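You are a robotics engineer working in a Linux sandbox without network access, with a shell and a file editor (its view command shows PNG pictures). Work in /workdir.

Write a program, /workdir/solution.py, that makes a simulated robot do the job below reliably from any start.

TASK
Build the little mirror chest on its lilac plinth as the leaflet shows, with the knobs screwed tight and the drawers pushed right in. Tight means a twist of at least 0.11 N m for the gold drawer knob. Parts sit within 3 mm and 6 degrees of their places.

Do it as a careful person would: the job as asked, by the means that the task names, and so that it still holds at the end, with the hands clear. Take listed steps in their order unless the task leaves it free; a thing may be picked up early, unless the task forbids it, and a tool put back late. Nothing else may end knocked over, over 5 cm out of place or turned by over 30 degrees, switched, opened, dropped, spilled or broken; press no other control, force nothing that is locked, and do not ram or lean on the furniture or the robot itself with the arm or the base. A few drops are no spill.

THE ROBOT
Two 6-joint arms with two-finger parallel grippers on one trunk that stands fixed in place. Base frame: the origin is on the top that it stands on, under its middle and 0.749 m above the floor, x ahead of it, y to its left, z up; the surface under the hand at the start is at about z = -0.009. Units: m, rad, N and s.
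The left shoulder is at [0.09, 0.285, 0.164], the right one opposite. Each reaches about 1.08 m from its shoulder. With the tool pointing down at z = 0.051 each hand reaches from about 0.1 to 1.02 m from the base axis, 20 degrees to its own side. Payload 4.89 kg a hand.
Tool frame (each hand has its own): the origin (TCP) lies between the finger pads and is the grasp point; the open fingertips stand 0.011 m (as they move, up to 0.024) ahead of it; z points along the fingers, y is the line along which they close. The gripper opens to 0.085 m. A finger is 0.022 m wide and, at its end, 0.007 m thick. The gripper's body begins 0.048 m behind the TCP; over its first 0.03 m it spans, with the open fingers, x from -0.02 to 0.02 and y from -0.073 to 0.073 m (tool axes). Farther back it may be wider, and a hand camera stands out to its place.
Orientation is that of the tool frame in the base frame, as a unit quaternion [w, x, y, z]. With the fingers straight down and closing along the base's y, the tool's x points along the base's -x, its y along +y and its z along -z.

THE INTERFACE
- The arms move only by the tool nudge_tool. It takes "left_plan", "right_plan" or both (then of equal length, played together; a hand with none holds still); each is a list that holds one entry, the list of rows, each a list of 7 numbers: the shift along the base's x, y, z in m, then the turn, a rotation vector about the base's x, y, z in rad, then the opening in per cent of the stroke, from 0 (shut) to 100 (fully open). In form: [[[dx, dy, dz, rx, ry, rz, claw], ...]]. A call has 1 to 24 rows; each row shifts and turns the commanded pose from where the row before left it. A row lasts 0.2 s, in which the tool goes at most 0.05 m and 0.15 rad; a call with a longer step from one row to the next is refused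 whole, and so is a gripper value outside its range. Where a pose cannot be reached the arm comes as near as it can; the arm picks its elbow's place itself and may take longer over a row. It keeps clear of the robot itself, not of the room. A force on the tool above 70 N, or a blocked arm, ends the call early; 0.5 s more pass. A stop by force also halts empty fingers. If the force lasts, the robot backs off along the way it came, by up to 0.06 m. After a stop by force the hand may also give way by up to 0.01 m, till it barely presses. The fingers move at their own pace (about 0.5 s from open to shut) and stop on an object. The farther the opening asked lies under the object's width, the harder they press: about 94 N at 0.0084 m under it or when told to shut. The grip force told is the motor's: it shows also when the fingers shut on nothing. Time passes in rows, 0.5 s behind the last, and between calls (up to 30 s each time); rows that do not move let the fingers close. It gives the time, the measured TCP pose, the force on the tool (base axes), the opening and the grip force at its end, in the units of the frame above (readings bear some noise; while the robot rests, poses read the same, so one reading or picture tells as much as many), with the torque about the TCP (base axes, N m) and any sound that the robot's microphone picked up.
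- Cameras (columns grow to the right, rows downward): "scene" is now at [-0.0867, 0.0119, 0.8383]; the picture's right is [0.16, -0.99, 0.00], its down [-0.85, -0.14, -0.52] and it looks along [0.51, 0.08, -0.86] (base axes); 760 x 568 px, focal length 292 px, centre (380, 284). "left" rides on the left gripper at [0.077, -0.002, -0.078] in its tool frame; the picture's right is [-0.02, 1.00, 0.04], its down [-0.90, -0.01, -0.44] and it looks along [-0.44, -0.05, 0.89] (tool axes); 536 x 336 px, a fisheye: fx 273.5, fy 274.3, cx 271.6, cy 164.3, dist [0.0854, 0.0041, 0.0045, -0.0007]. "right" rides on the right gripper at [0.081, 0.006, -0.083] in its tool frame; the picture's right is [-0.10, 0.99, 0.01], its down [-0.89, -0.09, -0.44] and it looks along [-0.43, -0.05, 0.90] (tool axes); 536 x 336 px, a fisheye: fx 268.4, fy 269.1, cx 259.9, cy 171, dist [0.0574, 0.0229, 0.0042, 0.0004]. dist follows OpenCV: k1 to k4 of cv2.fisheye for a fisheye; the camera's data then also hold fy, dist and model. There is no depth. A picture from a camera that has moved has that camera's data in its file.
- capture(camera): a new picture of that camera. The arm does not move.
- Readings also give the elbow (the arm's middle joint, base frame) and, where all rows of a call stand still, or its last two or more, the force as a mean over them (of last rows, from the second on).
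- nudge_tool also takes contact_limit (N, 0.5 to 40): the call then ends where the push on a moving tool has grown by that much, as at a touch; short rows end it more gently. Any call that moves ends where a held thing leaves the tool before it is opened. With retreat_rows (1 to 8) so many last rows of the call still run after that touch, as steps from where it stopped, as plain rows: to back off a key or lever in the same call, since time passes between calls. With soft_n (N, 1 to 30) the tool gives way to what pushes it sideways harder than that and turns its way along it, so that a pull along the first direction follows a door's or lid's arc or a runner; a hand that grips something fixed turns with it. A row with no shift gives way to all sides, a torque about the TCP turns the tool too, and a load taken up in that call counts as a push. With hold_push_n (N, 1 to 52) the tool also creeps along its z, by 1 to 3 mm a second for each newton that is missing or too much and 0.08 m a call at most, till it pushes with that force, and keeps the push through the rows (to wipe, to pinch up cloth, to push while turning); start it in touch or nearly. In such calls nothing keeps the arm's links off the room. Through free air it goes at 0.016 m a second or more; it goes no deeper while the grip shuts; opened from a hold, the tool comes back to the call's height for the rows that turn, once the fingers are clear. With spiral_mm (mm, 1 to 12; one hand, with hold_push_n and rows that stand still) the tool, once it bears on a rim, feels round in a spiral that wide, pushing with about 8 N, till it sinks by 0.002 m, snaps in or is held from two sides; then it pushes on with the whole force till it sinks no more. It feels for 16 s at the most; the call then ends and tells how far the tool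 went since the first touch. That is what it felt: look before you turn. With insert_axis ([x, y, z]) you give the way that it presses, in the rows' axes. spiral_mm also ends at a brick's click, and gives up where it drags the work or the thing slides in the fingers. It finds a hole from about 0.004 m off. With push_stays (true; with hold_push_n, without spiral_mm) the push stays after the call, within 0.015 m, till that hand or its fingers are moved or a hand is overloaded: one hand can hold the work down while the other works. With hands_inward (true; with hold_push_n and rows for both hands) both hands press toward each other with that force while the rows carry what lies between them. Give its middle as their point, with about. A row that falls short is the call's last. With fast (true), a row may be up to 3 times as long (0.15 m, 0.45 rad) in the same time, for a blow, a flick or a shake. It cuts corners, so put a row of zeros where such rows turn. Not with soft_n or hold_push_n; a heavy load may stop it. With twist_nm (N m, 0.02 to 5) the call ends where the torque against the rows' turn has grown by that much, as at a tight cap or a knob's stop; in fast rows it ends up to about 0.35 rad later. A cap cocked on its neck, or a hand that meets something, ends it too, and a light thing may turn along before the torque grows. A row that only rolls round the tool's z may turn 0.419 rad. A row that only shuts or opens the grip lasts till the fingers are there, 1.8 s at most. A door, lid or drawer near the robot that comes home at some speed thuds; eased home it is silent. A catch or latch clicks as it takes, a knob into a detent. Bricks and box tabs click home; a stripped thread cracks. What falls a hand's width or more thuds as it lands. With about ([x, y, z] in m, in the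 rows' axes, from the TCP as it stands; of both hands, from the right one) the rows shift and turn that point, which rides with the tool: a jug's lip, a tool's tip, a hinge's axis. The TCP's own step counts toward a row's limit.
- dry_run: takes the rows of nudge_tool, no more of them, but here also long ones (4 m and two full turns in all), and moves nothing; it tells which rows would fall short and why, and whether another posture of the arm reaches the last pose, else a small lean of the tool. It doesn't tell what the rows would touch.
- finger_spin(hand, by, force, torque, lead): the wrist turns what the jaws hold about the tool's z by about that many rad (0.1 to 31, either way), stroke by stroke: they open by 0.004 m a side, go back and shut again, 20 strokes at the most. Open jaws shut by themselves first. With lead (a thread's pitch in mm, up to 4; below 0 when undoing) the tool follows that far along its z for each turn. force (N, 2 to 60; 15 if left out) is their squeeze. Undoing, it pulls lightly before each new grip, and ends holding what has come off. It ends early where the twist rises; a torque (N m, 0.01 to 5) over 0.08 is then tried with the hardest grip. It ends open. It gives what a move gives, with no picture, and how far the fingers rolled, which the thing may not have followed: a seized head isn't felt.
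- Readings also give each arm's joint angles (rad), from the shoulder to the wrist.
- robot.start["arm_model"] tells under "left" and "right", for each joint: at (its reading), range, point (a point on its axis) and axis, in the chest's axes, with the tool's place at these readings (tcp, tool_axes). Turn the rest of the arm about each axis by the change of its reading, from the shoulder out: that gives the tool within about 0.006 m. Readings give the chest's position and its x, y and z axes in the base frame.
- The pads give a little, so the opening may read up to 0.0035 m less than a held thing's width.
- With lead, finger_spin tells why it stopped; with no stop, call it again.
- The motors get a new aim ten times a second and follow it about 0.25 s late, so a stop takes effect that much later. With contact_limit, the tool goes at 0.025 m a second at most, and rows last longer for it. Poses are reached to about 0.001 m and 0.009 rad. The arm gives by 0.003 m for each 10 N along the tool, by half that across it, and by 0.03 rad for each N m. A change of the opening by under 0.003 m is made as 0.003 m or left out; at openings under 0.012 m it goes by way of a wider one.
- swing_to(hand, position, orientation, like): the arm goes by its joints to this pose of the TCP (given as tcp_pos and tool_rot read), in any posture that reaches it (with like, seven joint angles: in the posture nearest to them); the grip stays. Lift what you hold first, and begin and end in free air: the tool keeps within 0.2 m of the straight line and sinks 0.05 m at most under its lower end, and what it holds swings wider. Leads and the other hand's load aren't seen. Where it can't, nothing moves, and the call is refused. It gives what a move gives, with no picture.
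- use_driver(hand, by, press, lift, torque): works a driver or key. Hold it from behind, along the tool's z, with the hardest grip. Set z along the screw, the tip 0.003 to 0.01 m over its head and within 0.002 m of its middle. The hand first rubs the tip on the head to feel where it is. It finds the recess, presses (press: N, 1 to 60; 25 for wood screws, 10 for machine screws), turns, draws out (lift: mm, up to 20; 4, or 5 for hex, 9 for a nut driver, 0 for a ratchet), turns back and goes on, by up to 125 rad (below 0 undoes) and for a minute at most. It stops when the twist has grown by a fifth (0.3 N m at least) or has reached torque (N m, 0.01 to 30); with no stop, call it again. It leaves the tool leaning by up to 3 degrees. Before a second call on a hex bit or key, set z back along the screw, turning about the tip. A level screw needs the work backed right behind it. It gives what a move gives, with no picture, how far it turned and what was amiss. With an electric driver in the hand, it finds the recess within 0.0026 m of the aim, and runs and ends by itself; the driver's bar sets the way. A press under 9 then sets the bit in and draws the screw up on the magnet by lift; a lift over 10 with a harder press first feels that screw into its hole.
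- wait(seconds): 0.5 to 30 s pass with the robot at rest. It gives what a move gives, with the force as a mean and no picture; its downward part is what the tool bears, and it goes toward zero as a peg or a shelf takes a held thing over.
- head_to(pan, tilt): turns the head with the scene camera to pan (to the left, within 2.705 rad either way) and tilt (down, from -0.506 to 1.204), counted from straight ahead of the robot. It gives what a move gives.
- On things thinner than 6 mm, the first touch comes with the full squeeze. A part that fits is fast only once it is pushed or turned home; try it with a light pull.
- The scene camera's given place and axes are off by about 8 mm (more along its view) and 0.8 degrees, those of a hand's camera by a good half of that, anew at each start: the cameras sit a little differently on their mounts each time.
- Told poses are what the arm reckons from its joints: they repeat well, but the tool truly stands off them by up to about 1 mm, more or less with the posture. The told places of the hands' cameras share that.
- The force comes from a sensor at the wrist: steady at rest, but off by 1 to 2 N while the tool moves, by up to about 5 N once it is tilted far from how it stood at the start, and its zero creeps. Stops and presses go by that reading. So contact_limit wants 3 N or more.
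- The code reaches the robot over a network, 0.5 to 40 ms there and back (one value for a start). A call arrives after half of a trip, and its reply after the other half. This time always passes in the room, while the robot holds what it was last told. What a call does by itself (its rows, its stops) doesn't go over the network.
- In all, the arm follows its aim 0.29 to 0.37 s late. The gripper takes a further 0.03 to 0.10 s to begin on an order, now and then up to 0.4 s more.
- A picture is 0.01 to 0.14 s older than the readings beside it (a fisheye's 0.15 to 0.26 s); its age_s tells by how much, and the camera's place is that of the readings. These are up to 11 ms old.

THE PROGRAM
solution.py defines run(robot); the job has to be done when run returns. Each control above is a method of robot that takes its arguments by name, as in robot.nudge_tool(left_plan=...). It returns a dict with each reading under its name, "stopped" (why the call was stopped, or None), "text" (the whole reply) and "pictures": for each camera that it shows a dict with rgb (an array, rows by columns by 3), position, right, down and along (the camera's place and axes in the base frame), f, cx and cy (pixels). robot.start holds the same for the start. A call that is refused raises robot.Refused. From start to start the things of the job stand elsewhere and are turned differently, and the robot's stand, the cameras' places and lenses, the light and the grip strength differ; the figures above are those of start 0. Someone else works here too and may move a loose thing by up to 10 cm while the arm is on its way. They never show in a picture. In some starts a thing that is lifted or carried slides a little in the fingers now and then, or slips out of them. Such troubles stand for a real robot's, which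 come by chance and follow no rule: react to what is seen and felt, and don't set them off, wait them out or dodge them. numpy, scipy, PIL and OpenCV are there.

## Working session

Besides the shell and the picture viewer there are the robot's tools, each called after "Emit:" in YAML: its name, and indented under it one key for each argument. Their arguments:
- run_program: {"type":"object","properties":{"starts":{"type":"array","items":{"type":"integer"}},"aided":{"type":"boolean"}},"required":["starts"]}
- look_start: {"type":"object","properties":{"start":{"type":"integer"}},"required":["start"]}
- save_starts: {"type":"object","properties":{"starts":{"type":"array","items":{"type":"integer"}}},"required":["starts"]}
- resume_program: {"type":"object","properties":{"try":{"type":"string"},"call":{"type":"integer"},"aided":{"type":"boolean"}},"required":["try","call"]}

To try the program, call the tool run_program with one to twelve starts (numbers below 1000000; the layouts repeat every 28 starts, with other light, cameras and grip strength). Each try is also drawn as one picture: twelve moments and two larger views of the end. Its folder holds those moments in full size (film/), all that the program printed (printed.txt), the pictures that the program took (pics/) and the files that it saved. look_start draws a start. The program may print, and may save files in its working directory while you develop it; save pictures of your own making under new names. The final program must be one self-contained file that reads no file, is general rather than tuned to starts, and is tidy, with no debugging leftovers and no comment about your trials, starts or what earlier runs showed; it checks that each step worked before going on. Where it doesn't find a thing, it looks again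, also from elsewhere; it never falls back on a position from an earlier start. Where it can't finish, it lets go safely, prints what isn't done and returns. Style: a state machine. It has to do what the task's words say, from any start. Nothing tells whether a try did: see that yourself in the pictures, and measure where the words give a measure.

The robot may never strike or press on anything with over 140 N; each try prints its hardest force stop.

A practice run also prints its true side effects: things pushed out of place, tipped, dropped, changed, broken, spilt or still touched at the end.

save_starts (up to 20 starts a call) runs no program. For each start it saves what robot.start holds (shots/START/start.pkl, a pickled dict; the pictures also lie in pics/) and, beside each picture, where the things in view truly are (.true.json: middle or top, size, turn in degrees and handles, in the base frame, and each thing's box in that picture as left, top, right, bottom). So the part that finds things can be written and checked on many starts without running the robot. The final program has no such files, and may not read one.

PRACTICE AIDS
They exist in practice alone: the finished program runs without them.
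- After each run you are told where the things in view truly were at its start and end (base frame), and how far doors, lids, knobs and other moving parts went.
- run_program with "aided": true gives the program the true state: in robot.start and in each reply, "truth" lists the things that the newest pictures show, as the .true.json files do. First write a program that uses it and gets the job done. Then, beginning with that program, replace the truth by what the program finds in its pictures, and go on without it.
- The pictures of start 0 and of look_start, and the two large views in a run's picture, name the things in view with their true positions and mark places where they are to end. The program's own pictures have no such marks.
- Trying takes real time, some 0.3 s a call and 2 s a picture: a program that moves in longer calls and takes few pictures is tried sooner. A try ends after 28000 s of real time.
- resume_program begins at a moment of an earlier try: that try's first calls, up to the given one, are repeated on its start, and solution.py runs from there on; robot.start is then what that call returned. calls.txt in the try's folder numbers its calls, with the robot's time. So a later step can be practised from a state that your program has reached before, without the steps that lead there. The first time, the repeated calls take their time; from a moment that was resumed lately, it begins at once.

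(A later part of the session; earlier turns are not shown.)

```bash
cd /workdir && cat dev/hooks.py dev/build.py dev/fake.py dev/load.py dev/lib.py; echo ------; cat dev/e1.py dev/e2.py
```

```text
# ---- development hooks
import pickle,time,io,base64,zlib,traceback,os
np.set_printoptions(suppress=True,linewidth=220)
_G=globals(); _S=dict(calls=0,n=0,link=None)
def _names(): return {**{k:v for k,v in _G.items() if isinstance(v,(type,Shape))and not k.startswith('_') and k!='Rotation'},**{'kind '+k:v for k,v in KINDS.items()}}
def _dump(b):
    ids={id(v):k for k,v in _names().items()}; ids[id(b.link.robot)]='robot'; f=io.BytesIO()
    class P(pickle.Pickler):
        def persistent_id(s,o): return ids.get(id(o)) or ('none' if isinstance(o,View) else None)
    r=b.link.readings; b.link.readings={k:v for k,v in r.items() if k not in('pictures',)}
    P(f).dump(b); b.link.readings=r; return zlib.compress(f.getvalue())
def _load(data,robot):
    N={**_names(),'robot':robot,'none':None}
    class U(pickle.Unpickler):
        def persistent_load(s,k): return N[k]
    return U(io.BytesIO(zlib.decompress(data))).load()
def mm(v,d=1): return np.round(np.asarray(v,float)*1000,d).tolist()
def r1(v,d=1): return np.round(np.asarray(v,float),d).tolist()
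def rel(a,b):
    s=step_between(pose(),inverse(a)@b); return mm(s[:3])+r1(s[3:]/DEG)
def note(*a):
    with open('log.txt','a') as f: print('%5.0f #%d'%(_S['link'].readings['time'] if _S['link'] else 0,_S['calls']),*[round(float(x),2) if isinstance(x,(float,np.floating)) else x for x in a],file=f)
def said(r): return ' | '.join(l for l in r.get('text','').split('\n') if l.strip() and not l.startswith(('time','left_','right_','chest','head','left joints','right joints','taken')))
_call=Link.call
def _counted(self,control,**k):
    _S['link']=self; _S['calls']+=1; r=_call(self,control,**k); t=said(r)
    if t: note('   said:',t[:200])
    return r
Link.call=_counted
_look=Eyes.look
def _kept(self,name):
    v=_look(self,name); os.makedirs('.',exist_ok=True); v.number=_S['calls']
    with open('shots.pkl','ab') as f:
        P=dict(v.picture); P['rgb']=cv2.imencode('.png',np.asarray(P['rgb']))[1]
        pickle.dump((v.number,name,{**{k:x for k,x in self.link.readings.items() if k not in('pictures','arm_model','text')},'pictures':{name:P}},_dump(_S['b']) if 'b' in _S else None),f)
    return v
Eyes.look=_kept
def checkpoint(b,state):
    _S['b']=b; note('==',state)
    with open('states.pkl','ab') as f: pickle.dump((_S['calls'],state,_dump(b)),f)
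def restore(robot):
    calls,state,data=pickle.loads(base64.b64decode(RESUME)); b=_load(data,robot); _S.update(calls=calls,b=b,link=b.link); b.link.readings.update(robot.start); return b,state
TRUE={'short':'short wall','long':'long wall','chest top':'top','floral':'drawer','post':'post','pane':'pane','rail':'rail','knob':'knob'}
def true_pose(t): return pose([*t['centre'][:2],t['foot_top_z'][0]])@turned(EZ*t['yaw']*DEG)
def why(d,arm,T,width,**k):
    q,m=arm.linkage.solve(T[None]); c=d.clearance(arm,T,width,**k)[0]
    if m[0]<=0: return 'reach %s'%r1(q[0],2)
    gaps,things,beside=Desk.last; names=['desk','desk-wrist']+[n+x for n in [getattr(getattr(t,'kind',0),'name','rack/plinth') for t in things]+['pole','plateL','plateR','corner','leaflet']+['hand2']*bool(beside) for x in('','-arm')]+['hand-self','hand-other','arm-other','wrist-self']
    i=int(np.argmin([g.min() for g in gaps])); return '%s[%d] %.0f'%(names[i],gaps[i].argmin(),c*1000)
"""python3 dev/build.py final | EXP.py [RUN CALL|STATE_INDEX]"""
import sys,glob,pickle,base64,re
src=''.join(open(f).read() for f in sorted(glob.glob('/workdir/src/*.py')))
def records(path):
    with open(path,'rb') as f:
        while True:
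            try: yield pickle.load(f)
            except EOFError: return
if __name__=='__main__':
    if sys.argv[1]=='final': src=''.join(l for l in src.splitlines(True) if not l.rstrip().endswith('#!'))
    else:
        src+=open('/workdir/dev/hooks.py').read()+'\nRESUME=None\n'
        if len(sys.argv)>2:
            S=[s for s in records(glob.glob(f'/workdir/runs/{sys.argv[2]}/states.pkl')[0]) if s[0]==int(sys.argv[3])][-1 if len(sys.argv)<5 else int(sys.argv[4])]; print('resume',S[:2])
            src+='RESUME=%r\n'%base64.b64encode(pickle.dumps(S))
        src+=''.join(open('/workdir/dev/'+f).read() for f in sys.argv[1].split(','))
    compile(src,'solution.py','exec'); open('/workdir/solution.py','w').write(src)
"""Kinematic stand-in for the robot: python3 dev/fake.py START..."""
import os; os.environ['OMP_NUM_THREADS']='1'
import pickle,json,sys,glob,runpy,os,numpy as np
from scipy.spatial.transform import Rotation
def truth_of(s):
    T=[]
    for f in sorted(glob.glob(f'/workdir/shots/{s}/pics/*.true.json'))[::-1]:
        for t in json.load(open(f))['things']:
            if not any(t['name']==u['name'] and t['centre']==u['centre'] for u in T): T.append(t)
    return T
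class Fake:
    class Refused(Exception): pass
    def __init__(s,start,G):
        s.start=pickle.load(open(f'/workdir/shots/{start}/start.pkl','rb')); s.start['truth']=truth_of(start); s.r=dict(s.start); s.G=G; s.calls=0; s.pics=0
        s.L={h:G['Linkage'](s.start['arm_model'][h],s.start['chest position']) for h in('left','right')}
    def out(s): s.calls+=1; return {k:v for k,v in s.r.items() if k not in('pictures','arm_model')}
    def nudge_tool(s,**k):
        for h in s.L:
            for row in k.get(h+'_plan',[[]])[0]:
                assert len(k[h+'_plan'][0])<=24 and np.linalg.norm(row[:3])<=.05 and np.linalg.norm(row[3:6])<=.15,row
                s.r[h+'_tcp_pos']=np.array(s.r[h+'_tcp_pos'])+row[:3]; R=Rotation.from_rotvec(row[3:6])*Rotation.from_quat(np.roll(s.r[h+'_tool_rot'],-1)); s.r[h+'_tool_rot']=np.roll(R.as_quat(),1)
                q,m=s.L[h].solve(s.G['pose'](s.r[h+'_tcp_pos'],R.as_matrix())[None]); q=np.insert(q[0],2,0)
                assert m[0]>-.05 and np.abs(q-s.r[h+'_joint angles']).max()<.8,(m,q)
                s.r[h+'_joint angles']=q; s.r[h+'_grip_width']=row[6]*.000853; s.r['time']+=.2
        s.r['time']+=.5; return s.out()
    def wait(s,seconds): s.r['time']+=seconds; return s.out()
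    def head_to(s,**k): return s.out()
    def capture(s,camera): s.pics+=1; return dict(pictures={camera:s.start['pictures'][camera]},stopped=None)
if __name__=='__main__':
    os.environ['FAKE']='1'; G=runpy.run_path('/workdir/solution.py'); os.makedirs('/tmp/fake',exist_ok=True); os.chdir('/tmp/fake')
    for st in sys.argv[1:]:
        f=Fake(st,G); G['run'](f); print('start',st,'t',round(f.r['time']),'calls',f.calls,'pics',f.pics)
"""exec solution.py (dev build) and give access to saved states/shots"""
import os,sys; os.environ['OMP_NUM_THREADS']='1'; sys.path.insert(0,'/workdir/dev'); os.chdir('/workdir')
import glob
from build import records
from mont import mont
from fake import Fake,truth_of
exec(compile(''.join(open(f).read() for f in sorted(glob.glob('/workdir/src/*.py'))+['/workdir/dev/hooks.py']+[f'/workdir/dev/{x}' for x in os.environ.get('EXTRA','e1.py').split(',') if x]),'sol','exec'))
note=lambda *a:print(*[round(float(x),2) if isinstance(x,(float,np.floating)) else x for x in a])
def rundir(run): return glob.glob(f'/workdir/runs/{run}')[0]
def state(run,calls): return _load([s for s in records(rundir(run)+'/states.pkl') if s[0]<=calls][-1][2],None)
def shots(run): return {r[0]:r for r in records(rundir(run)+'/shots.pkl')}
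def view_of(rec,after=None):
    """the view, and the builder as it was when the picture was taken (or at record `after`)"""
    n,name,r,data=rec; b=_load((after or rec)[3],None); P=dict(r['pictures'][name]); P['rgb']=cv2.imdecode(P['rgb'],1); b.link.readings.update(r,pictures={name:P})
    v=b.eyes.view(name); v.number=n; return v,b
def draw(view,things,others=(),k=2,box=None):
    x0,y0,w,h=box or (0,0,*view.image.shape[1::-1]); im=cv2.resize(np.asarray(view.picture['rgb'])[y0:y0+h,x0:x0+w],None,fx=k,fy=k,interpolation=cv2.INTER_CUBIC)
    for t in things:
        for u in view.edges(t,list(dict.fromkeys([*things,*others])),1).pixels-[x0,y0]: cv2.circle(im,tuple(int(x) for x in np.round(((u+.5)*k-.5)*8)),6,(0,255,0),-1,cv2.LINE_AA,3)
    return im
if __name__=='__main__':
    S=shots(sys.argv[1]); idx=eval(sys.argv[2])
    mont([cv2.imdecode(S[i][2]['pictures'][S[i][1]]['rgb'],1) for i in idx],int(sys.argv[3]),'my/v.png',float(sys.argv[4]),list(idx),True)
import sys,os,pickle,json,glob,time
os.environ['OMP_NUM_THREADS']='1'; sys.path.insert(0,'/workdir/dev'); os.chdir('/workdir')
for _f in sorted(glob.glob('/workdir/src/*.py')): exec(compile(open(_f).read(),_f,'exec'))
from mont import mont
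from fake import truth_of,Fake
np.set_printoptions(suppress=True,linewidth=200)
def show(T): return np.round(T[:3,3]*1000,2).tolist()+np.round(Rotation.from_matrix(T[:3,:3]).as_euler('xyz',degrees=True),2).tolist()
def views_of(path,start):
    S=pickle.load(open(path,'rb')); st=pickle.load(open(f'shots/{start}/start.pkl','rb')); cams={h:Camera() for h in(*SIDES,'scene')}; V=[]
    class R: pass
    R.start=st; link=Link(R); arms=[Arm(link,s) for s in SIDES]
    for n,h,r in S:
        link.readings.update(r); v=View(r['pictures'][h],cams[h],[hand_at(a.tool,a.width) if a.side!=h else Thing(Shape(finger_solids(a.width),None),a.tool) for a in arms],np.vstack([a.spheres for a in arms])); v.name=n; v.side=h; V.append(v)
        if h in SIDES: v.tool=arms[SIDES.index(h)].tool
    return V
KEYS={'plinth':PLINTH,'short':SHORT_WALL,'long':LONG_WALL,'chest top':TOP,'floral':DRAWER,'post':POST,'pane':PANE,'rail':RAIL,'knob':KNOB}
def true_things(start):
    T=truth_of(start); s=[t for t in T if 'plinth' in t['name']][0]['size'][0]/.21; out=[]
    for t in T:
        for k,sh in KEYS.items():
            if k in t['name']: o=Thing(sh,pose([*t['centre'][:2],t['foot_top_z'][0]])@turned(EZ*t['yaw']*DEG),s); o.key=k; out.append(o)
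    return out
def draw(view,things,k=2,others=()):
    im=cv2.resize(np.asarray(view.picture['rgb']),None,fx=k,fy=k,interpolation=cv2.INTER_CUBIC)
    for t in things:
        for u in view.edges(t,[*things,*others],1).pixels: cv2.circle(im,tuple(int(x) for x in np.round(((u+.5)*k-.5)*8)),6,(0,255,0),-1,cv2.LINE_AA,3)
    return im
def crop(view,thing,things,size=300,pad=1.25,marks=True):
    u=view.project(thing.to_world(thing.shape.edge_points)); c=(u.min(0)+u.max(0))/2; k=size/max(np.ptp(u,axis=0).max()*pad,20)
    M=np.array([[k,0,size/2-k*c[0]],[0,k,size/2-k*c[1]]]); im=cv2.warpAffine(np.asarray(view.picture['rgb']),M,(size,size),flags=cv2.INTER_CUBIC)
    if marks:
        for u in view.edges(thing,things,1).pixels: cv2.circle(im,tuple(int(x) for x in np.round((M[:,:2]@u+M[:,2])*8)),6,(0,255,0),-1,cv2.LINE_AA,3)
    return im
def calibrated(s):
    """views of run 013 with calibrated cameras, and true things refined"""
    V=views_of(f'runs/013_start{s}/shots.pkl',s); T=true_things(s); t=[t for t in T if t.key=='plinth'][0]; f=f'my/cal013_{s}.pkl'; cams={v.side:v.camera for v in V}
    if not os.path.exists(f):
        calibrate(t,[v for v in V if v.name[:3] in('cal','sce')])
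        for o in T:
            if o is not t: o.scale=t.scale; fit([o],V[1:],T,slack(2,2,1.5,.2))
        pickle.dump(({k:vars(c) for k,c in cams.items()},[(o.pose,o.scale) for o in T]),open(f,'wb'))
    C,P=pickle.load(open(f,'rb'))
    for k in C: vars(cams[k]).update(C[k])
    for o,(p,sc) in zip(T,P): o.pose,o.scale=p,sc
    return V,T,t
def with_racks(T):
    by={t.key:t for t in T}; lw=by['long']; side=np.sign(lw.to_own(by['short'].middle)[1]); R=[Thing(WALL_RACK,lw.at(0,side*54.7,-5),lw.scale),Thing(POST_RACK,by['pane'].at(0,0,-5),lw.scale)]
    R[0].key,R[1].key='wrack','prack'; return T+R
------
CAL=((0,0,-130,.24,0,5),(30,180,-70,.24,-20,10),(35,-90,0,.24,0,0),(40,180,0,.22,0,15),(35,90,45,.24,10,15),(0,0,80,.21,-15,15),(0,0,135,.24,0,0))
class B:
    def __init__(s,robot):
        s.link=Link(robot); s.arms=[Arm(s.link,h) for h in SIDES]; s.desk=Desk(s.arms); s.eyes=Eyes(s.link,s.arms); s.steps=leaflet(); s.loose=[]; _S['b']=s
    @property
    def places(s): return [p for st in s.steps for p in st]
    @property
    def chest(s): return [s.plinth]+[p.part for p in s.places if p.part]
    def goal(s,place): return s.plinth.pose@scaled(place.pose,s.plinth.scale)
    def survey(s):
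        d=s.desk
        for a in s.arms: a.follow(a.linkage.sweep(a.aim,d.parkings(a)[0]))
        s.link.call('head_to',pan=0.,tilt=1.05); T=list(s.link.readings['truth']); sv=s.eyes.look('scene')
        for t in s.link.robot.start['truth']+s.link.readings['truth']:
            if not any(t['name']==u['name'] and norm(np.subtract(t['centre'],u['centre']))<.01 for u in T): T.append(t)
        t=[t for t in T if 'plinth' in t['name']][0]; sc=t['size'][0]/.21; s.plinth=Thing(PLINTH,true_pose(t),sc); d.height=t['foot_top_z'][0]
        s.loose=[Part(KINDS[n],true_pose(t),sc) for t in T for k,n in TRUE.items() if k in t['name']]
        by={p.kind.name:p for p in s.loose}; lw=by['long wall']; side=np.sign(lw.to_own(by['short wall'].middle)[1])
        d.things=[s.plinth,*s.loose,Thing(WALL_RACK,lw.at(0,side*54.7,-5),sc),Thing(POST_RACK,by['pane'].at(0,0,-5),sc)]
        d.fixtures+=list(find_room(sv,d.height))
        views=[]
        for a in s.arms[::-1]:
            for tilt,lean,roll,dist,right,down in CAL:
                for shrink in(1,.7,.4,0):
                    T=d.lifted(s.eyes.aiming(a,s.plinth.middle,dist,roll-15,tilt*shrink,lean,right,down),.115,a.width)
                    if d.clearance(a,T,a.width)[0]>.015: d.travel(a,T); views.append(s.eyes.look(a.side)); break
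            d.travel(a,d.parkings(a)[0])
        if not FAKE: note('cal',r1(calibrate(s.plinth,views),2),s.plinth.scale,sc)
        d.height=s.plinth.pose[2,3]
        for t in d.things: t.scale=s.plinth.scale
    def fetch(s,place,goal=None,extra=lambda p:0):
        d=s.desk; goal=s.goal(place) if goal is None else goal; t0=time.time()
        plan=min((p for part in s.loose if part.kind is place.kind for p in plans(d,part,goal)),key=lambda p:p.cost+extra(p))
        arm,part=plan.arm,plan.part; part.pose=plan.pick@plan.hold; w=plan.grip.width*part.scale
        note('plan',part.kind.name,arm.side,plan.cost,plan.grip.cost,'%.1fs'%(time.time()-t0))
        d.make_way(arm,backed([plan.pick,goal@inverse(plan.hold)],(0,HOVER)),w+.016); arm.opening=w+.016; d.travel(arm,plan.pick@pose(-EZ*HOVER))
        v=s.eyes.look(arm.side); T0=part.pose; q=fit([part],[v],d.things,slack(5,5,1,1)); note(' seen',q,rel(T0,part.pose))
        arm.settle(part.pose@inverse(plan.hold)); arm.grip(0); note(' grip',mm(arm.width),mm(w),r1(arm.force))
        arm.load,arm.hold=part,plan.hold; s.loose.remove(part)
        arm.play([*arm.line(arm.aim,pose(EZ*.02)@arm.aim,.25),*arm.line(pose(EZ*.02)@arm.aim,pose(EZ*.1)@arm.aim)]); arm.part_width=w
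        return arm
    def see_load(s,arm,v,sl):
        T0=arm.load.pose; q=fit([arm.load],[v],(),sl,arm.tool@pose(EZ*.01)); arm.hold=inverse(arm.tool)@arm.load.pose
        return q,rel(arm.tool,arm.load.pose@inverse(T0)@arm.tool)
    def seats(s,place):
        """world points where the tips enter"""
        sc=s.plinth.scale; k=place.kind; own=apply(scaled(place.pose,sc),(k.tips+EZ*k.depth)*sc); W=apply(s.plinth.pose,own)
        hosts=[(s.plinth,pose())]+[(p.part,scaled(p.pose,sc)) for p in s.places if p.part]
        near=np.argmin([h.gap(W,1.) for h,_ in hosts],0)
        return np.array([apply(hosts[i][0].pose@inverse(hosts[i][1]),o) for i,o in zip(near,own)]),list(dict.fromkeys(hosts[i][0] for i in near))
    def bring(s,arm,place,asides=(0,)):
        d=s.desk; part=arm.load; D=place.kind.depth*part.scale; views=[]
        for aside in asides:
            T=s.goal(place)@pose(EZ*(D+.05))@inverse(arm.hold)@pose(EY*aside)
            d.travel(arm,T); v=s.eyes.look(arm.side); views.append(v)
            note(' load',*s.see_load(arm,v,np.r_[np.array([6,.7,6])*MM,np.array([1,7,1])*DEG]))
            T0=s.plinth.pose; q=fit(s.chest,[v],d.things,slack(6,3)); note(' chest',q,rel(T0,s.plinth.pose))
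        for h in s.seats(place)[1]:
            if h is not s.plinth: T0=h.pose; q=fit([h],views,d.things,slack(.7,.5,.3,2),h.pose); note('  host',q,rel(T0,h.pose))
        T=s.goal(place)@pose(EZ*(D+.005))@inverse(arm.hold)
        arm.play([*arm.line(arm.aim,T@arm.hold@pose(EZ*.045)@inverse(arm.hold)),*arm.line(T@arm.hold@pose(EZ*.045)@inverse(arm.hold),T)]); return views
    def align(s,arm,place,views,offset=(0,0),n=3):
        part=arm.load
        for k in range(n):
            v=s.eyes.look(arm.side); a=s.see_load(arm,v,np.r_[np.array([2,.5,2])*MM,np.array([.5,2,.5])*DEG])
            T0=s.plinth.pose
            if k==0: q=fit(s.chest,views+[v],s.desk.things,slack(1,.5))
            G=s.goal(place); Q=s.seats(place)[0]+G[:3,:3]@[*offset,.005]; P=part.to_world(part.kind.tips); E=(P-Q)@G[:3,:3]
            note('  align',a,rel(T0,s.plinth.pose) if k==0 else '','E',mm(E[[0,-1]]),'max',mm(np.abs(E[:,:2]).max(),2))
            o=arm.tool[:3,3]; r0=np.round(step_between(part.pose,G)[3:]/(.5*DEG)); best=None
            for dr in itertools.product((-1,0,1),repeat=3):
                r=(r0+dr)*.5*DEG; P2=apply(turned(r,o),P); t=np.round((Q-P2).mean(0)/MM)*MM; e=(P2+t-Q)@G[:3,:3]
                c=np.abs(e[:,:2]).max()+.1*np.ptp(e[:,2])+.005*norm(step_between(turned(r)@part.pose,G)[3:])
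                if best is None or c<best[0]: best=(c,t,r,np.abs(e[:,:2]).max())
            if k==n-1 or np.abs(E[:,:2]).max()<best[3]+.1*MM: break
            note('   step',mm(best[1]),r1(best[2]/DEG),'exp',mm(best[3],2))
            arm.play([pose(best[1])@turned(best[2],arm.aim[:3,3])@arm.aim]*2)
        return E[:,2].mean()+.005
    def push(s,arm,place,length,limit=5,pace=.045):
        way=-s.goal(place)[:3,2]; arm.rest(); T0=arm.tool; f0=arm.force
        st=arm.glide(pose(way*length)@arm.aim,pace,contact_limit=limit)
        R=s.goal(place)[:3,:3]; note('  push',mm(length),st,'went',mm((arm.tool[:3,3]-T0[:3,3])@R),'F',r1((arm.force-f0)@R),'left',rel(s.goal(place),arm.load.pose))
        return (inverse(s.goal(place))@arm.load.pose)[2,3]
    def release(s,arm,place):
        part=arm.load; arm.grip(arm.part_width+.008); arm.load=None; place.part=part
        arm.play([*arm.line(arm.aim,arm.aim@pose(-EZ*.035),.4),*arm.line(arm.aim@pose(-EZ*.035),arm.aim@pose(-EZ*.08))])
        v=s.eyes.look(arm.side); T0=s.plinth.pose; part.pose=s.goal(place); q=fit([t for t in s.chest if t is not part],[v],s.desk.things,slack(4,2)); a=rel(T0,s.plinth.pose)
        part.pose=s.goal(place); q2=fit([part],[v],s.desk.things,slack(1,1,6,4),part.pose); note(' done: chest',q,a,'part',q2,rel(s.goal(place),part.pose))
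    def insert(s,place,first=(0,0),asides=(0,)):
        arm=s.fetch(place); views=s.bring(arm,place,asides); D=place.kind.depth*s.plinth.scale
        for off in (first,(0,0),(0,0)):
            g=s.align(arm,place,views,np.array(off)*MM); above=arm.aim; left=s.push(arm,place,g+D+.002)
            note(' RESULT',place.kind.name,off,'in' if left<.0025 else 'blocked')
            if left<.0025: break
            arm.glide(above); views=[]
        else:
            arm.glide(pose(-EZ*g)@arm.aim); arm.play([arm.aim]*3,hold_push_n=15,spiral_mm=3); note(' spiral',rel(s.goal(place),arm.load.pose))
        s.release(arm,place)
FAKE='FAKE' in os.environ
if FAKE: fit=lambda *a:1.
def tr(b,key):
    P=[t for t in b.link.readings['truth'] if 'plinth' in t['name']]
    F=true_pose(P[0]) if P else b.plinth.pose
    return [(mm(apply(inverse(F),t['centre'])/b.plinth.scale),t['tilt']) for t in b.link.readings['truth'] if key in t['name'] and norm(t['centre']-F[:3,3])<.22]
def drag(b,shift,turn):
    d=b.desk; top=b.places[5].part; M=pose(shift)@turned(EZ*turn,b.plinth.middle); rest=[t for t in d.things if t not in b.chest]
    c=[(awkwardness(d,a,np.array([[T,T@pose(-EZ*.1),*between(T,M@T,4)]]),.04,rest)[0],i,k) for i,a in enumerate(b.arms) for k,T in enumerate(top.pose@top.tool_for(g) for g in top.kind.grips[:2])]
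    _,i,k=min(c); arm=b.arms[i]; T=top.pose@top.tool_for(top.kind.grips[k]); arm.opening=.04
    d.travel(arm,T@pose(-EZ*.1)); arm.settle(T); arm.grip(0); P=b.plinth.pose
    arm.follow([Q@inverse(P)@T for Q in between(P,M@P,24)]); note('drag F',r1(arm.force)); arm.grip(.04); arm.glide(pose(EZ*.12)@arm.aim)
    for t in b.chest: t.pose=M@t.pose
    v=b.eyes.look(arm.side); T0=b.plinth.pose; note('after drag',fit(b.chest,[v],d.things,slack(6,3)),rel(T0,b.plinth.pose),tr(b,'top'))
def drawer(b,place):
    d=b.desk; arm=b.fetch(place,b.goal(place)@pose(EZ*.028)); part=arm.load; sc=part.scale
    at=lambda out,up:b.goal(place)@pose((0,up,out))@inverse(arm.hold)
    d.travel(arm,at(.095*sc,.04)); v=b.eyes.look(arm.side); note(' load',*b.see_load(arm,v,np.r_[np.array([6,.7,6])*MM,np.array([1,7,1])*DEG]))
    T0=b.plinth.pose; note(' chest',fit(b.chest,[v],d.things,slack(6,3)),rel(T0,b.plinth.pose))
    arm.settle(at(.088*sc,.002)); v2=b.eyes.look(arm.side); note(' load',*b.see_load(arm,v2,np.r_[np.array([2,.5,2])*MM,np.array([.5,2,.5])*DEG]))
    T0=b.plinth.pose; note(' chest',fit(b.chest,[v,v2],d.things,slack(1,.5)),rel(T0,b.plinth.pose)); arm.settle(at(.086*sc,.002))
    outs=np.arange(.06,.01,-.001); gaps=d.clearance(arm,np.array([at(o,.002) for o in outs]),arm.part_width+.008); out=outs[np.argmax(gaps<.003)-1]; note(' out',mm(out),mm(gaps[::5]))
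    st=arm.glide(at(out,.0015),.1,contact_limit=4); note(' slid',st,r1(arm.force),rel(b.goal(place),part.pose))
    arm.grip(arm.part_width+.008); arm.load=None; place.part=part; arm.glide(arm.aim@pose(-EZ*.05),.5)
    v=b.eyes.look(arm.side); T0=part.pose; note(' dropped',fit([part],[v],d.things,slack(3,3,3,1)),rel(b.goal(place),part.pose),tr(b,'floral'))
    arm.opening=.022; G=b.goal(place); out=(inverse(G)@part.pose)[2,3]
    R=(G@inverse(arm.hold))[:3,:3]; tool=lambda o:pose(apply(G,[0,0,.072*sc+o]),R)@pose((np.sign((G[:3,2]@R)[0])*.011,0,-fingertip(.022)))
    arm.glide(tool(out+.03)); arm.settle(tool(out+.004)); f0=arm.force
    for o in (out-.01,.012,.006,.003,.001): 
        if o<out: arm.glide(tool(o),.1,contact_limit=8); arm.rest(); note('  at',mm(o),r1((arm.force-f0)@G[:3,:3],2))
    for o in (0,-.002,-.004): arm.glide(tool(o),.1); arm.rest(); note('  at',mm(o),r1((arm.force-f0)@G[:3,:3],2))
    arm.glide(tool(.01)); arm.glide(arm.aim@pose(-EZ*.06)); v=b.eyes.look(arm.side); T0=b.plinth.pose; note(' chest',fit([t for t in b.chest if t is not part],[v],d.things,slack(6,3)),rel(T0,b.plinth.pose))
    part.pose=b.goal(place); note(' home',fit([part],[v],d.things,slack(4,3,1,1)),rel(b.goal(place),part.pose),tr(b,'floral'))
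def hold_down(b,arm,tools):
    d=b.desk; o=d.other(arm); top=b.places[5].part; C=pressings(top); sc=[]
    for T in C:
        g=d.clearance(o,backed(T,(.012,.06)),0.).min()
        sc.append(-1 if g<.005 else d.clearance(arm,tools,.03,things=(),beside=hand_at(T,0)).mean()+T[2,2]*-.001)
    T=C[np.argmax(sc)]; note('press',np.argmax(sc),mm(d.clearance(arm,tools,.03,things=(),beside=hand_at(T,0)),0))
    o.opening=0; d.travel(o,pose(EZ*.03)@T); o.settle(pose(EZ*.003)@T); f0=o.force
    o.play([o.aim]*6,hold_push_n=18,push_stays=True,insert_axis=[0,0,-1]); o.busy=True; note('pressed',r1(o.force-f0),rel(T,o.tool))
def knob_start(b,place):
    d=b.desk; arm=b.fetch(place,b.goal(place)@pose(EZ*.006),lambda p:9*(p.arm.side=='left')); part=arm.load; sc=part.scale; G=b.goal(place)
    arm.hold=min(arm.hold@part.twins,key=lambda h:(G@inverse(h))[2,2])
    lo,hi=stroke(d,arm,G@pose(EZ*.004),arm.hold); note('stroke',lo/DEG,hi/DEG,'cam up',(G@inverse(arm.hold))[2,0]); b.range=lo,hi; note([why(d,arm,swung(G,arm.hold,a,o),.029) for a in(lo-.13,hi+.13) for o in(.006,.019)])
    d.travel(arm,swung(G,arm.hold,0.,.04)); v=b.eyes.look(arm.side); note(' load',*b.see_load(arm,v,np.r_[np.array([3,.7,3])*MM,np.array([1,7,1])*DEG]))
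    hold_down(b,arm,np.vstack([swung(G,arm.hold,np.linspace(lo,hi,7),o) for o in (.003,.04)]))
    d.travel(arm,swung(G,arm.hold,0.,.04)); v=b.eyes.look(arm.side); T0=b.plinth.pose; note(' chest',fit(b.chest,[v],d.things,slack(6,3)),rel(T0,b.plinth.pose))
    dr=b.steps[3][b.steps[4].index(place)].part; T0=dr.pose; note(' drawer',fit([dr],[v],d.things,slack(1.5,1,.3,.3)),rel(T0,dr.pose))
    return arm,dr
def wrench(arm,G,w0=0): return np.r_[arm.force@G[:3,:3],(arm.reading('moment')+np.cross(arm.tool[:3,3]-G[:3,3],arm.force))@G[:3,:3]]-w0
def wr(w): return r1(w[:3]),r1(w[3:],2)
def knob_on(b,arm,dr,place,push=5):
    sc=dr.scale; lo,hi=b.range; G=dr.at(0,.5,72); b.G=G
    arm.follow(swung(G,arm.hold,np.linspace(0,lo,9),.03)); arm.settle(swung(G,arm.hold,lo,.011)); b.eyes.look(arm.side); w0=wrench(arm,G)
    for out in np.arange(9,1,-1)*MM:
        arm.play([swung(G,arm.hold,lo,out)]*3); w=wrench(arm,G,w0); note('  out',mm(out),*wr(w),rel(G,arm.load.pose))
        if w[2]>push: break
    arm.play(swung(G,arm.hold,np.linspace(lo,hi,16),out)); arm.rest(); note('  turned',*wr(wrench(arm,G,w0)),rel(G,arm.load.pose)); b.eyes.look(arm.side); note(tr(b,'floral'),tr(b,'knob'))
    arm.glide(swung(G,arm.hold,hi,.02),.1); b.eyes.look(arm.side); note('  pulled',tr(b,'floral'),tr(b,'knob'))
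```

```bash
cd /workdir && cat dev/x.py; ls runs; ls runs/020*; cat runs/020*/log.txt | head -70; cat runs/021*/log.txt | cut -c1-200 | head -60
```

```text
def run(robot):
    try:
        b,_=restore(robot); L,R=b.arms; R.glide(R.aim@pose(-EZ*.06),.4); L.aim=L.tool; L.glide(pose(EZ*.08)@L.aim); L.busy=False
        k=[t for t in b.desk.things if getattr(t,'kind',0) is KINDS['knob'] and t not in b.loose][0]; p=b.steps[4][1]; k.pose=b.goal(p); p.part=k
        for p in b.places[12:15]: b.insert(p); note(tr(b,p.kind.name)); checkpoint(b,p.kind.name)
    except Exception: note(traceback.format_exc()[-400:]); print('failed')
003_start2
004_start2
005_start23
006_start2
007_start2
008_start2
009_start2
010_start2
011_start2
011_start5
013_start10
013_start15
013_start16
013_start22
013_start25
013_start3
014_start15
014_start16
014_start23
014_start3
015_start3
016_start3
017_start23
018_start23
019_start23
020_start23
021_start23
calls.txt
film
film.png
log.txt
pics
printed.txt
shots.pkl
solution.py
states.pkl
  688 #471 grip 19.2 37.7
  690 #473 grip 8.0 28.0 0.0
  691 #474 grip -2.0 19.2 18.4
  692 #475 grip 8.0 28.4 0.2
  693 #476 grip -3.0 19.2 16.9
  694 #477 grip 8.0 27.2 0.1
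  696 #478 grip -4.0 19.6 17.8
  697 #479 grip 8.0 27.2 0.1
  698 #480 grip -6.0 19.6 21.5
  725 #498 base [-0.41, -0.35, -0.31, -0.28, -0.17, -0.14, -0.14, -0.09, -0.08, -0.13, -0.12, -0.08, -0.18, -0.18, -0.25, -0.25, -0.27]
  748 #516 0 19.2 T [0.0, 0.01, -0.02, 0.05, -0.02, -0.01, 0.05, 0.05, -0.03, 0.05, 0.05, -0.05, 0.13, 0.03, 0.1, 0.04, 0.07] Fy [0.0, 1.0, -1.0, 0.0, -0.0, -0.0, 0.0, 1.0, -0.0, 0.0, 1.0, -0.0, 1.0, 0.0, 1.0, 2.0, 1.0]
  749 #518 [([-0.3, -13.5, 38.3], 89)] [([0.3, -55.6, 38.3], 89)] [([0.3, -1.0, 74.5], 0)] [-0.8, -0.3, 18.5]
  754 #520 == s0
  777 #538 1 19.6 T [-0.02, 0.05, 0.03, 0.1, -0.03, -0.03, 0.05, 0.07, -0.05, 0.08, 0.06, -0.05, 0.11, 0.09, 0.11, 0.03, 0.04] Fy [-1.0, 1.0, -0.0, 0.0, 0.0, 0.0, 1.0, 0.0, -1.0, 0.0, 0.0, -1.0, 1.0, 1.0, 0.0, 1.0, 1.0]
  778 #540 [([0.7, -13.1, 38.3], 90)] [([-0.0, -54.5, 38.3], 90)] [([0.3, -1.0, 74.5], 0)] [-0.7, -0.3, 18.6]
  782 #542 == s1
  806 #560 2 19.6 T [0.04, 0.01, 0.08, 0.05, -0.02, 0.05, 0.03, 0.0, 0.04, 0.07, 0.08, 0.01, 0.06, 0.05, 0.09, 0.1, 0.11] Fy [-0.0, 1.0, -0.0, 1.0, 1.0, 0.0, 0.0, 0.0, -1.0, 0.0, 0.0, 0.0, 1.0, 1.0, 0.0, 1.0, 2.0]
  806 #562 [([0.7, -13.1, 38.3], 90)] [([-0.0, -54.5, 38.3], 90)] [([0.3, -1.0, 74.5], 0)] [-0.7, -0.4, 18.5]
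  811 #564 == s2
  834 #582 3 19.6 T [-0.0, 0.08, 0.04, 0.11, 0.08, 0.16, 0.15, 0.68, 0.71, 0.87, 0.58, 0.48, 0.65, 0.67, 0.79, 0.71, 0.7] Fy [-0.0, 1.0, 1.0, 1.0, 3.0, 3.0, 2.0, 2.0, 4.0, 4.0, 3.0, -2.0, 0.0, -1.0, 1.0, 2.0, -0.0]
  835 #584 [([0.7, -13.1, 39.4], 90)] [([1.0, -54.2, 39.4], 90)] [([0.3, -1.0, 75.6], 1)] [0.5, 0.6, 18.0]
  840 #586 == s3
  842 #588 plan post right 2.94 0.0 1.4s
  852 #592  seen 0.89 [-0.5, 0.4, -0.0, -0.1, -0.1, -0.3]
  855 #595  grip 14.8 15.0 [0.3, 0.1, 0.5]
  862 #599  load 0.83 [-0.4, 0.0, 1.0, 0.0, -0.6, -0.0]
  862 #599  chest 0.74 [0.8, -0.8, 0.0, 0.0, -0.0, 0.5]
  862 #599   host 0.84 [0.1, 0.0, 0.0, 0.2, -0.1, 0.0]
  865 #602   align (0.7228339910507202, [-0.3, -0.4, 0.1, 0.1, 0.0, -0.0]) [-0.1, 0.0, 0.0, 0.0, 0.0, -0.0] E [[1.1, -1.1, -0.3], [1.1, -1.1, -0.3]] max 1.12
  865 #602    step [-0.0, -0.0, 0.0] [1.0, 0.5, 0.0] exp 0.06
  867 #605   align (0.8051408529281616, [-0.1, -0.1, 0.2, -0.1, 0.1, 0.0])  E [[0.4, -0.1, -0.6], [0.4, -0.1, -0.6]] max 0.36
  867 #605    step [-1.0, 1.0, 1.0] [-0.5, -0.5, 0.0] exp 0.14
  870 #608   align (0.8145561814308167, [-0.2, 0.1, -0.0, -0.2, -0.0, 0.0])  E [[-0.2, 0.6, 0.4], [-0.2, 0.6, 0.4]] max 0.61
  872 #610    said: stopped in row 6 (right hand): the force on the tool changed by as much as was asked; the commanded pose now lies on the row's line, as far along as the tool got
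  872 #610   push 16.8 True went [0.2, 0.3, -5.7] F [0.1, 0.1, 1.5] left [-0.4, 1.3, 8.8, 0.7, 0.2, 0.1]
  872 #610  RESULT post (0, 0) blocked
  874 #613   align (0.7880774140357971, [-0.3, -0.1, -0.0, 0.0, -0.1, -0.0]) [0.1, 0.2, 0.0, 0.0, 0.0, -0.1] E [[-0.3, 0.5, 0.7], [-0.3, 0.5, 0.8]] max 0.55
  874 #613    step [0.0, 0.0, -1.0] [-0.5, 0.0, 0.0] exp 0.12
  877 #616   align (0.7822020649909973, [0.2, 0.0, 0.3, -0.0, 0.2, 0.0])  E [[-0.1, -0.2, -0.7], [-0.1, -0.1, -0.7]] max 0.16
  879 #618    said: stopped in row 5 (right hand): the force on the tool changed by as much as was asked; the commanded pose now lies on the row's line, as far along as the tool got
  879 #618   push 15.7 True went [-0.1, -0.3, -5.1] F [0.1, 0.4, 1.1] left [-0.5, -0.3, 8.5, 0.2, 0.0, 0.2]
  879 #618  RESULT post (0, 0) blocked
  881 #621   align (0.7821810245513916, [-0.0, 0.0, 0.2, -0.0, -0.0, 0.0]) [-0.2, 0.0, -0.0, 0.0, 0.0, 0.0] E [[-0.5, 0.6, -1.0], [-0.4, 0.5, -1.0]] max 0.61
  881 #621    step [1.0, 0.0, 1.0] [-0.5, 0.5, 0.5] exp 0.08
  884 #624   align (0.8178083300590515, [-0.1, 0.1, -0.0, -0.1, 0.1, 0.0])  E [[0.1, -0.2, 0.6], [0.0, -0.2, 0.4]] max 0.18
  886 #626    said: stopped in row 7 (right hand): the force on the tool changed by as much as was asked; the commanded pose now lies on the row's line, as far along as the tool got
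  886 #626   push 16.9 True went [0.4, 0.4, -6.4] F [0.3, 0.1, 1.2] left [0.0, 0.5, 8.3, -0.3, 0.4, 0.2]
  886 #626  RESULT post (0, 0) blocked
  895 #629    said: the right tool went since the first touch: [-0.0011, 0.0006, -0.0106] | stopped in row 3 (right hand): it sank and bears again, or is held from two sides; the commanded pose is now
  895 #629  spiral [0.3, 0.7, -2.2, 0.3, -0.5, 0.6]
  898 #633  done: chest 0.77 [-0.9, 0.2, -0.0, 0.0, -0.0, 0.2] part 0.81 [-0.0, -0.1, -1.0, -0.1, -0.2, 0.0]
  898 #633 [([179.9, -129.8, 50.0], 0), ([-56.1, 19.6, 121.3], 0)]
  898 #633 == post
  898 #633 plan post right 2.94 0.0 0.7s
  905 #636  seen 0.82 [-0.5, 0.8, -0.0, 0.3, -0.2, -1.0]
  908 #638  grip 15.2 15.0 [0.5, 0.1, 0.8]
  913 #642  load 0.65 [-0.1, 0.1, 0.1, -0.1, -0.6, 0.1]
  913 #642  chest 0.75 [-0.3, 0.4, 0.0, 0.0, 0.0, -0.0]
  913 #642   host 0.85 [-0.0, -0.0, 0.0, -0.1, 0.1, -0.0]
  915 #645   align (0.6078174710273743, [0.2, 0.1, 0.3, 0.0, -0.0, 0.0]) [0.2, -0.1, -0.0, 0.0, -0.0, -0.0] E [[0.7, -0.7, 0.6], [0.7, -0.7, 0.6]] max 0.72
  915 #645    step [1.0, -1.0, -1.0] [0.0, 0.5, -0.5] exp 0.18
  918 #648   align (0.6467990279197693, [-0.5, -0.0, -0.4, 0.1, 0.0, 0.0])  E [[0.3, -0.1, -0.4], [0.4, -0.1, -0.4]] max 0.36
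  918 #648    step [-1.0, 1.0, 0.0] [-1.0, -1.0, 0.5] exp 0.17
  920 #651   align (0.6256659626960754, [-0.0, 0.1, 0.1, 0.1, -0.1, 0.0])  E [[0.3, 0.3, -0.4], [0.3, 0.3, -0.5]] max 0.29
  924 #653   push 15.9 False went [0.2, -0.3, -14.8] F [-0.6, -0.1, 3.0] left [0.7, -0.5, -1.0, 0.2, 0.7, 0.3]
  924 #653  RESULT post (0, 0) in
  927 #657  done: chest 0.82 [-0.1, -0.1, -0.1, -0.0, 0.0, -0.2] part 0.7 [-0.0, -0.3, -0.8, 0.0, -0.4, 0.1]
  927 #657 [([56.1, 20.5, 121.3], 0), ([-56.1, 19.6, 121.3], 0)]
  927 #657 == post
  927 #657 plan pane right 2.93 0.0 0.5s
  932 #660  seen 0.79 [-0.7, 0.6, 0.0, 0.2, 0.0, 0.3]
  936 #663  grip 4.8 4.7 [0.1, 0.1, -0.1]
  943 #667  load 0.46 [-0.8, 0.6, -1.0, 0.1, -0.3, -0.1]
  943 #667  chest 0.86 [0.4, -0.1, -0.0, -0.0, 0.0, 0.0]
  943 #667   host 0.87 [-0.0, 0.2, -0.0, 0.1, 0.1, -0.0]
  943 #667   host 0.83 [0.0, 0.1, -0.0, 0.1, 0.3, 0.0]
  945 #670   align (0.5366337895393372, [-0.4, -0.2, 0.0, -0.1, -0.1, -0.2]) [-0.2, -0.0, -0.1, -0.0, 0.0, 0.1] E [[0.7, -0.3, 1.3], [0.3, 0.0, 1.6]] max 0.72
  945 #670    step [0.0, 1.0, -1.0] [-0.5, 0.5, 0.0] exp 0.33
  948 #673   align (0.5680564641952515, [-0.4, -0.2, 0.0, -0.1, -0.4, -0.1])  E [[1.7, 0.2, 0.2], [1.3, 0.7, 0.4]] max 1.68
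  948 #673    step [-1.0, -0.0, -0.0] [0.0, 0.5, -0.5] exp 0.2
  950 #676   align (0.6079481244087219, [-0.0, -0.0, 0.1, -0.0, -0.2, -0.0])  E [[0.7, 0.2, 0.1], [0.3, -0.0, -0.3]] max 0.73
  960 #679    said: stopped in row 15 (right hand): the force on the tool changed by as much as was asked; the commanded pose now lies on the row's line, as far along as the tool got
```

View /workdir/start0/pics/000_scene.png

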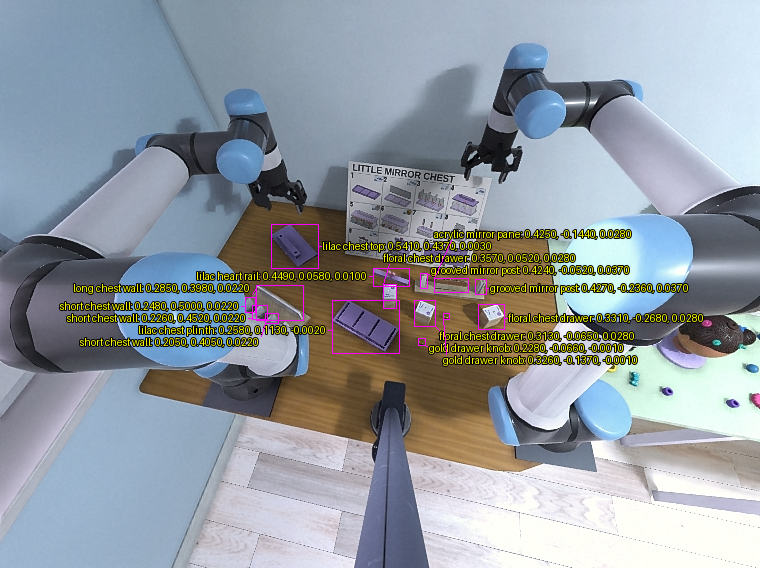

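```bash
cd /workdir && for r in 018 019 020; do echo "--- $r"; awk '/^def run\(robot\)/{p=1} p' runs/${r}_start23/solution.py | cut -c1-330 | tail -32; done; sed -n 1,60p runs/019_start23/log.txt | cut -c1-220
```

```text
--- 018
def run(robot):
    try:
        b,_=restore(robot); p=b.steps[4][1]
        arm,dr=knob_start(b,p); checkpoint(b,'knob held'); knob_on(b,arm,dr,p); checkpoint(b,'knob on')
    except Exception: note(traceback.format_exc()[-400:]); print('failed')
--- 019
def run(robot):
    try:
        b,_=restore(robot); arm=b.arms[1]; G=b.G@pose(-EY*.0003); H=arm.hold; lo,hi=-40*DEG,40*DEG; w=arm.width; out=.012
        arm.glide(swung(G,H,45*DEG,out),.1); arm.load=None; arm.grip(w+.008); arm.glide(swung(G,H,hi,out))
        for k in range(22):
            arm.play(swung(G,H,np.r_[np.linspace(hi,lo,12)[1:],lo],out)); w0=wrench(arm,G); arm.grip(w-.001); w1=wrench(arm,G,w0); gw=arm.width
            st=arm.play(swung(G,H,np.linspace(lo,hi,17)[1:],out),pivot=H[:3,3],twist_nm=.25); arm.rest(); w2=wrench(arm,G); gf=arm.reading('grip_force'); a=-rel(G,arm.tool@H)[5]
            arm.grip(w+.008); w3=wrench(arm,G)
            note(k,'grip',mm(gw),r1(gf),*wr(w1),'end',a,st,*wr(w2-w3),'drift',*wr(w3-w0),'press',r1(b.arms[0].force))
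            if k%4==0 or st: b.eyes.look('right'); note(tr(b,'floral')[1:],tr(b,'knob'),tr(b,'top'))
            if st or (w2-w3)[5]>.2: break
        b.a=a*DEG; b.w=w; checkpoint(b,'snug')
    except Exception: note(traceback.format_exc()[-400:]); print('failed')
--- 020
def run(robot):
    try:
        b,_=restore(robot); arm=b.arms[1]; G=b.G@pose(-EY*.0003); H=arm.hold; lo,hi=-40*DEG,40*DEG; w=b.w; out=.003; A=np.linspace(lo,hi,17)
        arm.aim=arm.tool; arm.settle(swung(G,H,hi,out)); arm.grip(0); note('grip',mm(arm.width),arm.reading('grip_force')); out=.010; arm.glide(swung(G,H,hi,out),.1)
        for x in (.008,-.002,.008,-.003,.008,-.004,.008,-.006): arm.grip(w+x); note('grip',mm(x),mm(arm.width),arm.reading('grip_force'))
        arm.grip(w+.008); base={}
        for a in A[::-1]: arm.play([swung(G,H,a,out)]*4); base[a]=wrench(arm,G)
        note('base',r1([base[a][5] for a in A],2))
        for k in range(8):
            arm.grip(0); T=[]; F=[]
            for a in A:
                arm.play([swung(G,H,a,out)]*3); x=wrench(arm,G,base[a]); T.append(x[5]); F.append(x[1])
                if x[5]>.9: break
            note(k,mm(arm.width),'T',r1(T,2),'Fy',r1(F,0)); b.eyes.look('right'); note(tr(b,'floral')[1:],tr(b,'knob'),tr(b,'top'),r1(b.arms[0].force))
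            arm.grip(w+.008); arm.play(swung(G,H,np.r_[np.linspace(a,lo,12)[1:],lo],out)); checkpoint(b,'s%d'%k)
            if max(T)>.25: break
    except Exception: note(traceback.format_exc()[-400:]); print('failed')
  460 #352 0 grip 19.6 1.4 [0.1, 0.3, 0.1] [-0.01, 0.01, -0.03] end 40.1 False [-0.2, -0.1, -0.4] [-0.03, 0.01, 0.05] drift [2.5, -6.1, -1.0] [0.67, 0.09, 0.06] press [-0.6, 0.6, 18.8]
  461 #354 [([1.4, -11.8, 38.3], 90)] [([0.9, -57.6, 38.3], 90)] [([1.3, -0.7, 74.5], 0)]
  471 #359 1 grip 19.6 1.4 [0.0, 0.1, 0.0] [0.03, -0.0, 0.0] end 40.1 False [-0.1, -0.2, 0.0] [0.04, -0.01, -0.01] drift [1.8, -6.1, -1.3] [0.62, 0.04, 0.16] press [-0.9, 0.1, 18.6]
  482 #364 2 grip 19.6 3.9 [0.3, -0.1, -0.1] [-0.0, 0.02, -0.02] end 39.8 False [-0.1, -0.0, 0.1] [0.0, -0.0, 0.0] drift [2.3, -6.5, -2.0] [0.62, 0.01, 0.11] press [-0.7, -0.1, 18.5]
  492 #369 3 grip 19.2 2.6 [-0.2, 0.3, -0.0] [0.0, -0.02, 0.01] end 39.5 False [0.1, -0.5, 0.3] [0.08, -0.02, -0.02] drift [1.9, -5.6, -1.2] [0.61, 0.09, 0.2] press [-0.8, -0.2, 18.4]
  503 #374 4 grip 19.6 1.5 [-0.0, 0.0, -0.1] [-0.02, -0.02, 0.01] end 39.8 False [0.2, -0.3, 0.2] [0.05, 0.01, -0.02] drift [1.4, -5.3, -2.0] [0.49, -0.07, 0.19] press [-0.9, -0.3, 18.6]
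  504 #376 [([0.8, -9.8, 38.3], 90)] [([-0.0, -54.5, 38.3], 90)] [([1.3, -0.7, 74.5], 0)]
  515 #381 5 grip 19.6 4.4 [-0.1, 0.1, -0.2] [-0.03, -0.0, -0.02] end 39.8 False [0.6, -0.1, -0.1] [-0.02, 0.04, -0.0] drift [2.5, -6.4, -1.9] [0.61, 0.13, 0.09] press [-1.2, -0.1, 18.5]
  525 #386 6 grip 19.2 2.5 [-0.1, 0.1, 0.0] [-0.02, -0.01, -0.01] end 39.7 False [0.0, -0.3, 0.1] [0.02, -0.03, 0.02] drift [2.3, -5.5, -1.7] [0.54, 0.07, 0.1] press [-1.0, -0.2, 18.5]
  536 #391 7 grip 19.6 1.3 [0.3, -0.2, 0.2] [0.04, 0.05, -0.03] end 39.7 False [0.4, -0.0, 0.1] [0.01, -0.0, 0.01] drift [2.3, -5.5, -1.4] [0.55, 0.09, 0.11] press [-1.2, -0.4, 18.7]
  546 #396 8 grip 19.6 3.8 [-0.2, 0.1, -0.3] [-0.02, -0.05, 0.01] end 39.4 False [-0.1, -0.1, -0.1] [0.01, -0.01, -0.0] drift [2.5, -5.7, -1.7] [0.55, 0.13, 0.16] press [-1.1, -0.3, 18.7]
  547 #398 [([1.2, -7.4, 38.3], 90)] [([0.4, -52.2, 38.3], 90)] [([1.3, -0.7, 74.5], 0)]
  557 #403 9 grip 19.2 2.0 [-0.6, 0.5, -0.1] [-0.04, -0.08, 0.03] end 39.4 False [0.4, -0.1, -0.0] [-0.0, 0.05, -0.02] drift [1.9, -6.5, -1.4] [0.69, 0.02, 0.22] press [-1.2, -0.1, 18.6]
  568 #408 10 grip 19.6 1.5 [0.2, -0.0, -0.1] [-0.01, 0.01, -0.03] end 39.1 False [0.2, -0.1, 0.4] [0.02, 0.03, 0.0] drift [2.6, -6.0, -2.1] [0.58, 0.08, 0.11] press [-1.0, 0.2, 18.7]
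  578 #413 11 grip 19.6 3.3 [0.0, -0.1, 0.1] [0.01, 0.0, 0.01] end 39.1 False [1.2, -0.2, 0.4] [-0.04, 0.08, -0.03] drift [1.6, -6.0, -1.3] [0.65, -0.08, 0.2] press [-1.1, 0.3, 18.6]
  588 #418 12 grip 19.2 3.1 [0.2, -0.0, -0.2] [-0.02, 0.0, -0.03] end 39.2 False [1.2, 0.3, 2.5] [-0.04, 0.03, 0.04] drift [2.0, -5.7, -1.7] [0.6, 0.03, 0.18] press [-1.2, 0.5, 18.6]
  589 #420 [([0.8, -6.4, 38.3], 90)] [([-0.2, -50.2, 38.3], 90)] [([1.3, -0.7, 74.5], 0)]
  600 #425 13 grip 19.2 0.5 [-0.0, 0.0, -0.1] [-0.01, -0.02, -0.01] end 39.2 False [-0.1, -0.3, 0.1] [0.04, -0.02, 0.01] drift [2.4, -5.5, -1.7] [0.55, 0.11, 0.1] press [-1.1, 0.1, 18.5]
  610 #430 14 grip 19.2 2.7 [0.2, -0.2, 0.2] [0.05, 0.01, -0.0] end 39.3 False [1.2, -0.5, 2.8] [0.01, 0.08, 0.01] drift [2.2, -5.7, -1.5] [0.59, 0.08, 0.17] press [-1.1, 0.7, 18.7]
  621 #435 15 grip 19.2 1.1 [0.2, -0.3, -0.1] [0.03, 0.02, -0.0] end 39.0 False [-0.0, 0.3, 0.2] [-0.01, 0.02, 0.02] drift [2.2, -6.6, -1.5] [0.67, 0.03, 0.18] press [-1.1, 0.4, 18.4]
  631 #440 16 grip 19.2 2.9 [-0.3, 0.0, 0.1] [0.06, -0.02, 0.05] end 38.9 False [0.9, -0.1, 2.5] [-0.05, 0.03, 0.05] drift [2.4, -6.9, -1.5] [0.73, 0.1, 0.15] press [-1.1, 0.7, 18.5]
  632 #442 [([0.8, -6.4, 38.3], 90)] [([-0.6, -49.1, 38.3], 90)] [([1.3, -0.7, 74.5], 0)]
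  643 #447 17 grip 18.8 1.1 [0.2, -0.1, 0.2] [0.04, 0.02, 0.0] end 38.9 False [1.2, -0.2, 0.2] [0.02, 0.05, -0.02] drift [1.6, -6.3, -1.7] [0.63, -0.01, 0.26] press [-1.4, 0.3, 18.6]
  653 #452 18 grip 19.2 2.5 [0.1, 0.2, 0.3] [-0.01, 0.03, -0.01] end 38.9 False [1.1, 0.2, 0.8] [0.01, 0.06, -0.0] drift [1.8, -5.9, -1.7] [0.61, -0.0, 0.2] press [-1.1, 0.5, 18.6]
  663 #457 19 grip 18.8 1.0 [-0.1, -0.3, 0.1] [0.05, -0.0, 0.02] end 38.6 False [1.9, -0.2, -0.2] [-0.02, 0.03, 0.02] drift [1.8, -5.9, -1.1] [0.67, -0.01, 0.27] press [-1.3, 0.4, 18.8]
  674 #462 20 grip 18.8 0.3 [-0.4, 0.1, -0.2] [-0.01, -0.06, 0.02] end 38.5 False [0.9, -0.0, 0.0] [0.02, 0.04, -0.04] drift [1.5, -5.7, -2.0] [0.54, -0.05, 0.25] press [-1.1, 0.1, 18.6]
  674 #464 [([1.2, -7.4, 38.3], 90)] [([-0.6, -49.1, 38.3], 90)] [([1.3, -0.7, 74.5], 0)]
  685 #469 21 grip 19.2 0.5 [0.2, -0.0, -0.1] [-0.01, 0.03, -0.02] end 38.4 False [1.7, -0.1, 0.3] [0.03, 0.01, -0.01] drift [2.3, -6.1, -1.8] [0.63, 0.09, 0.22] press [-1.2, 0.4, 18.7]
  685 #469 == snug
```

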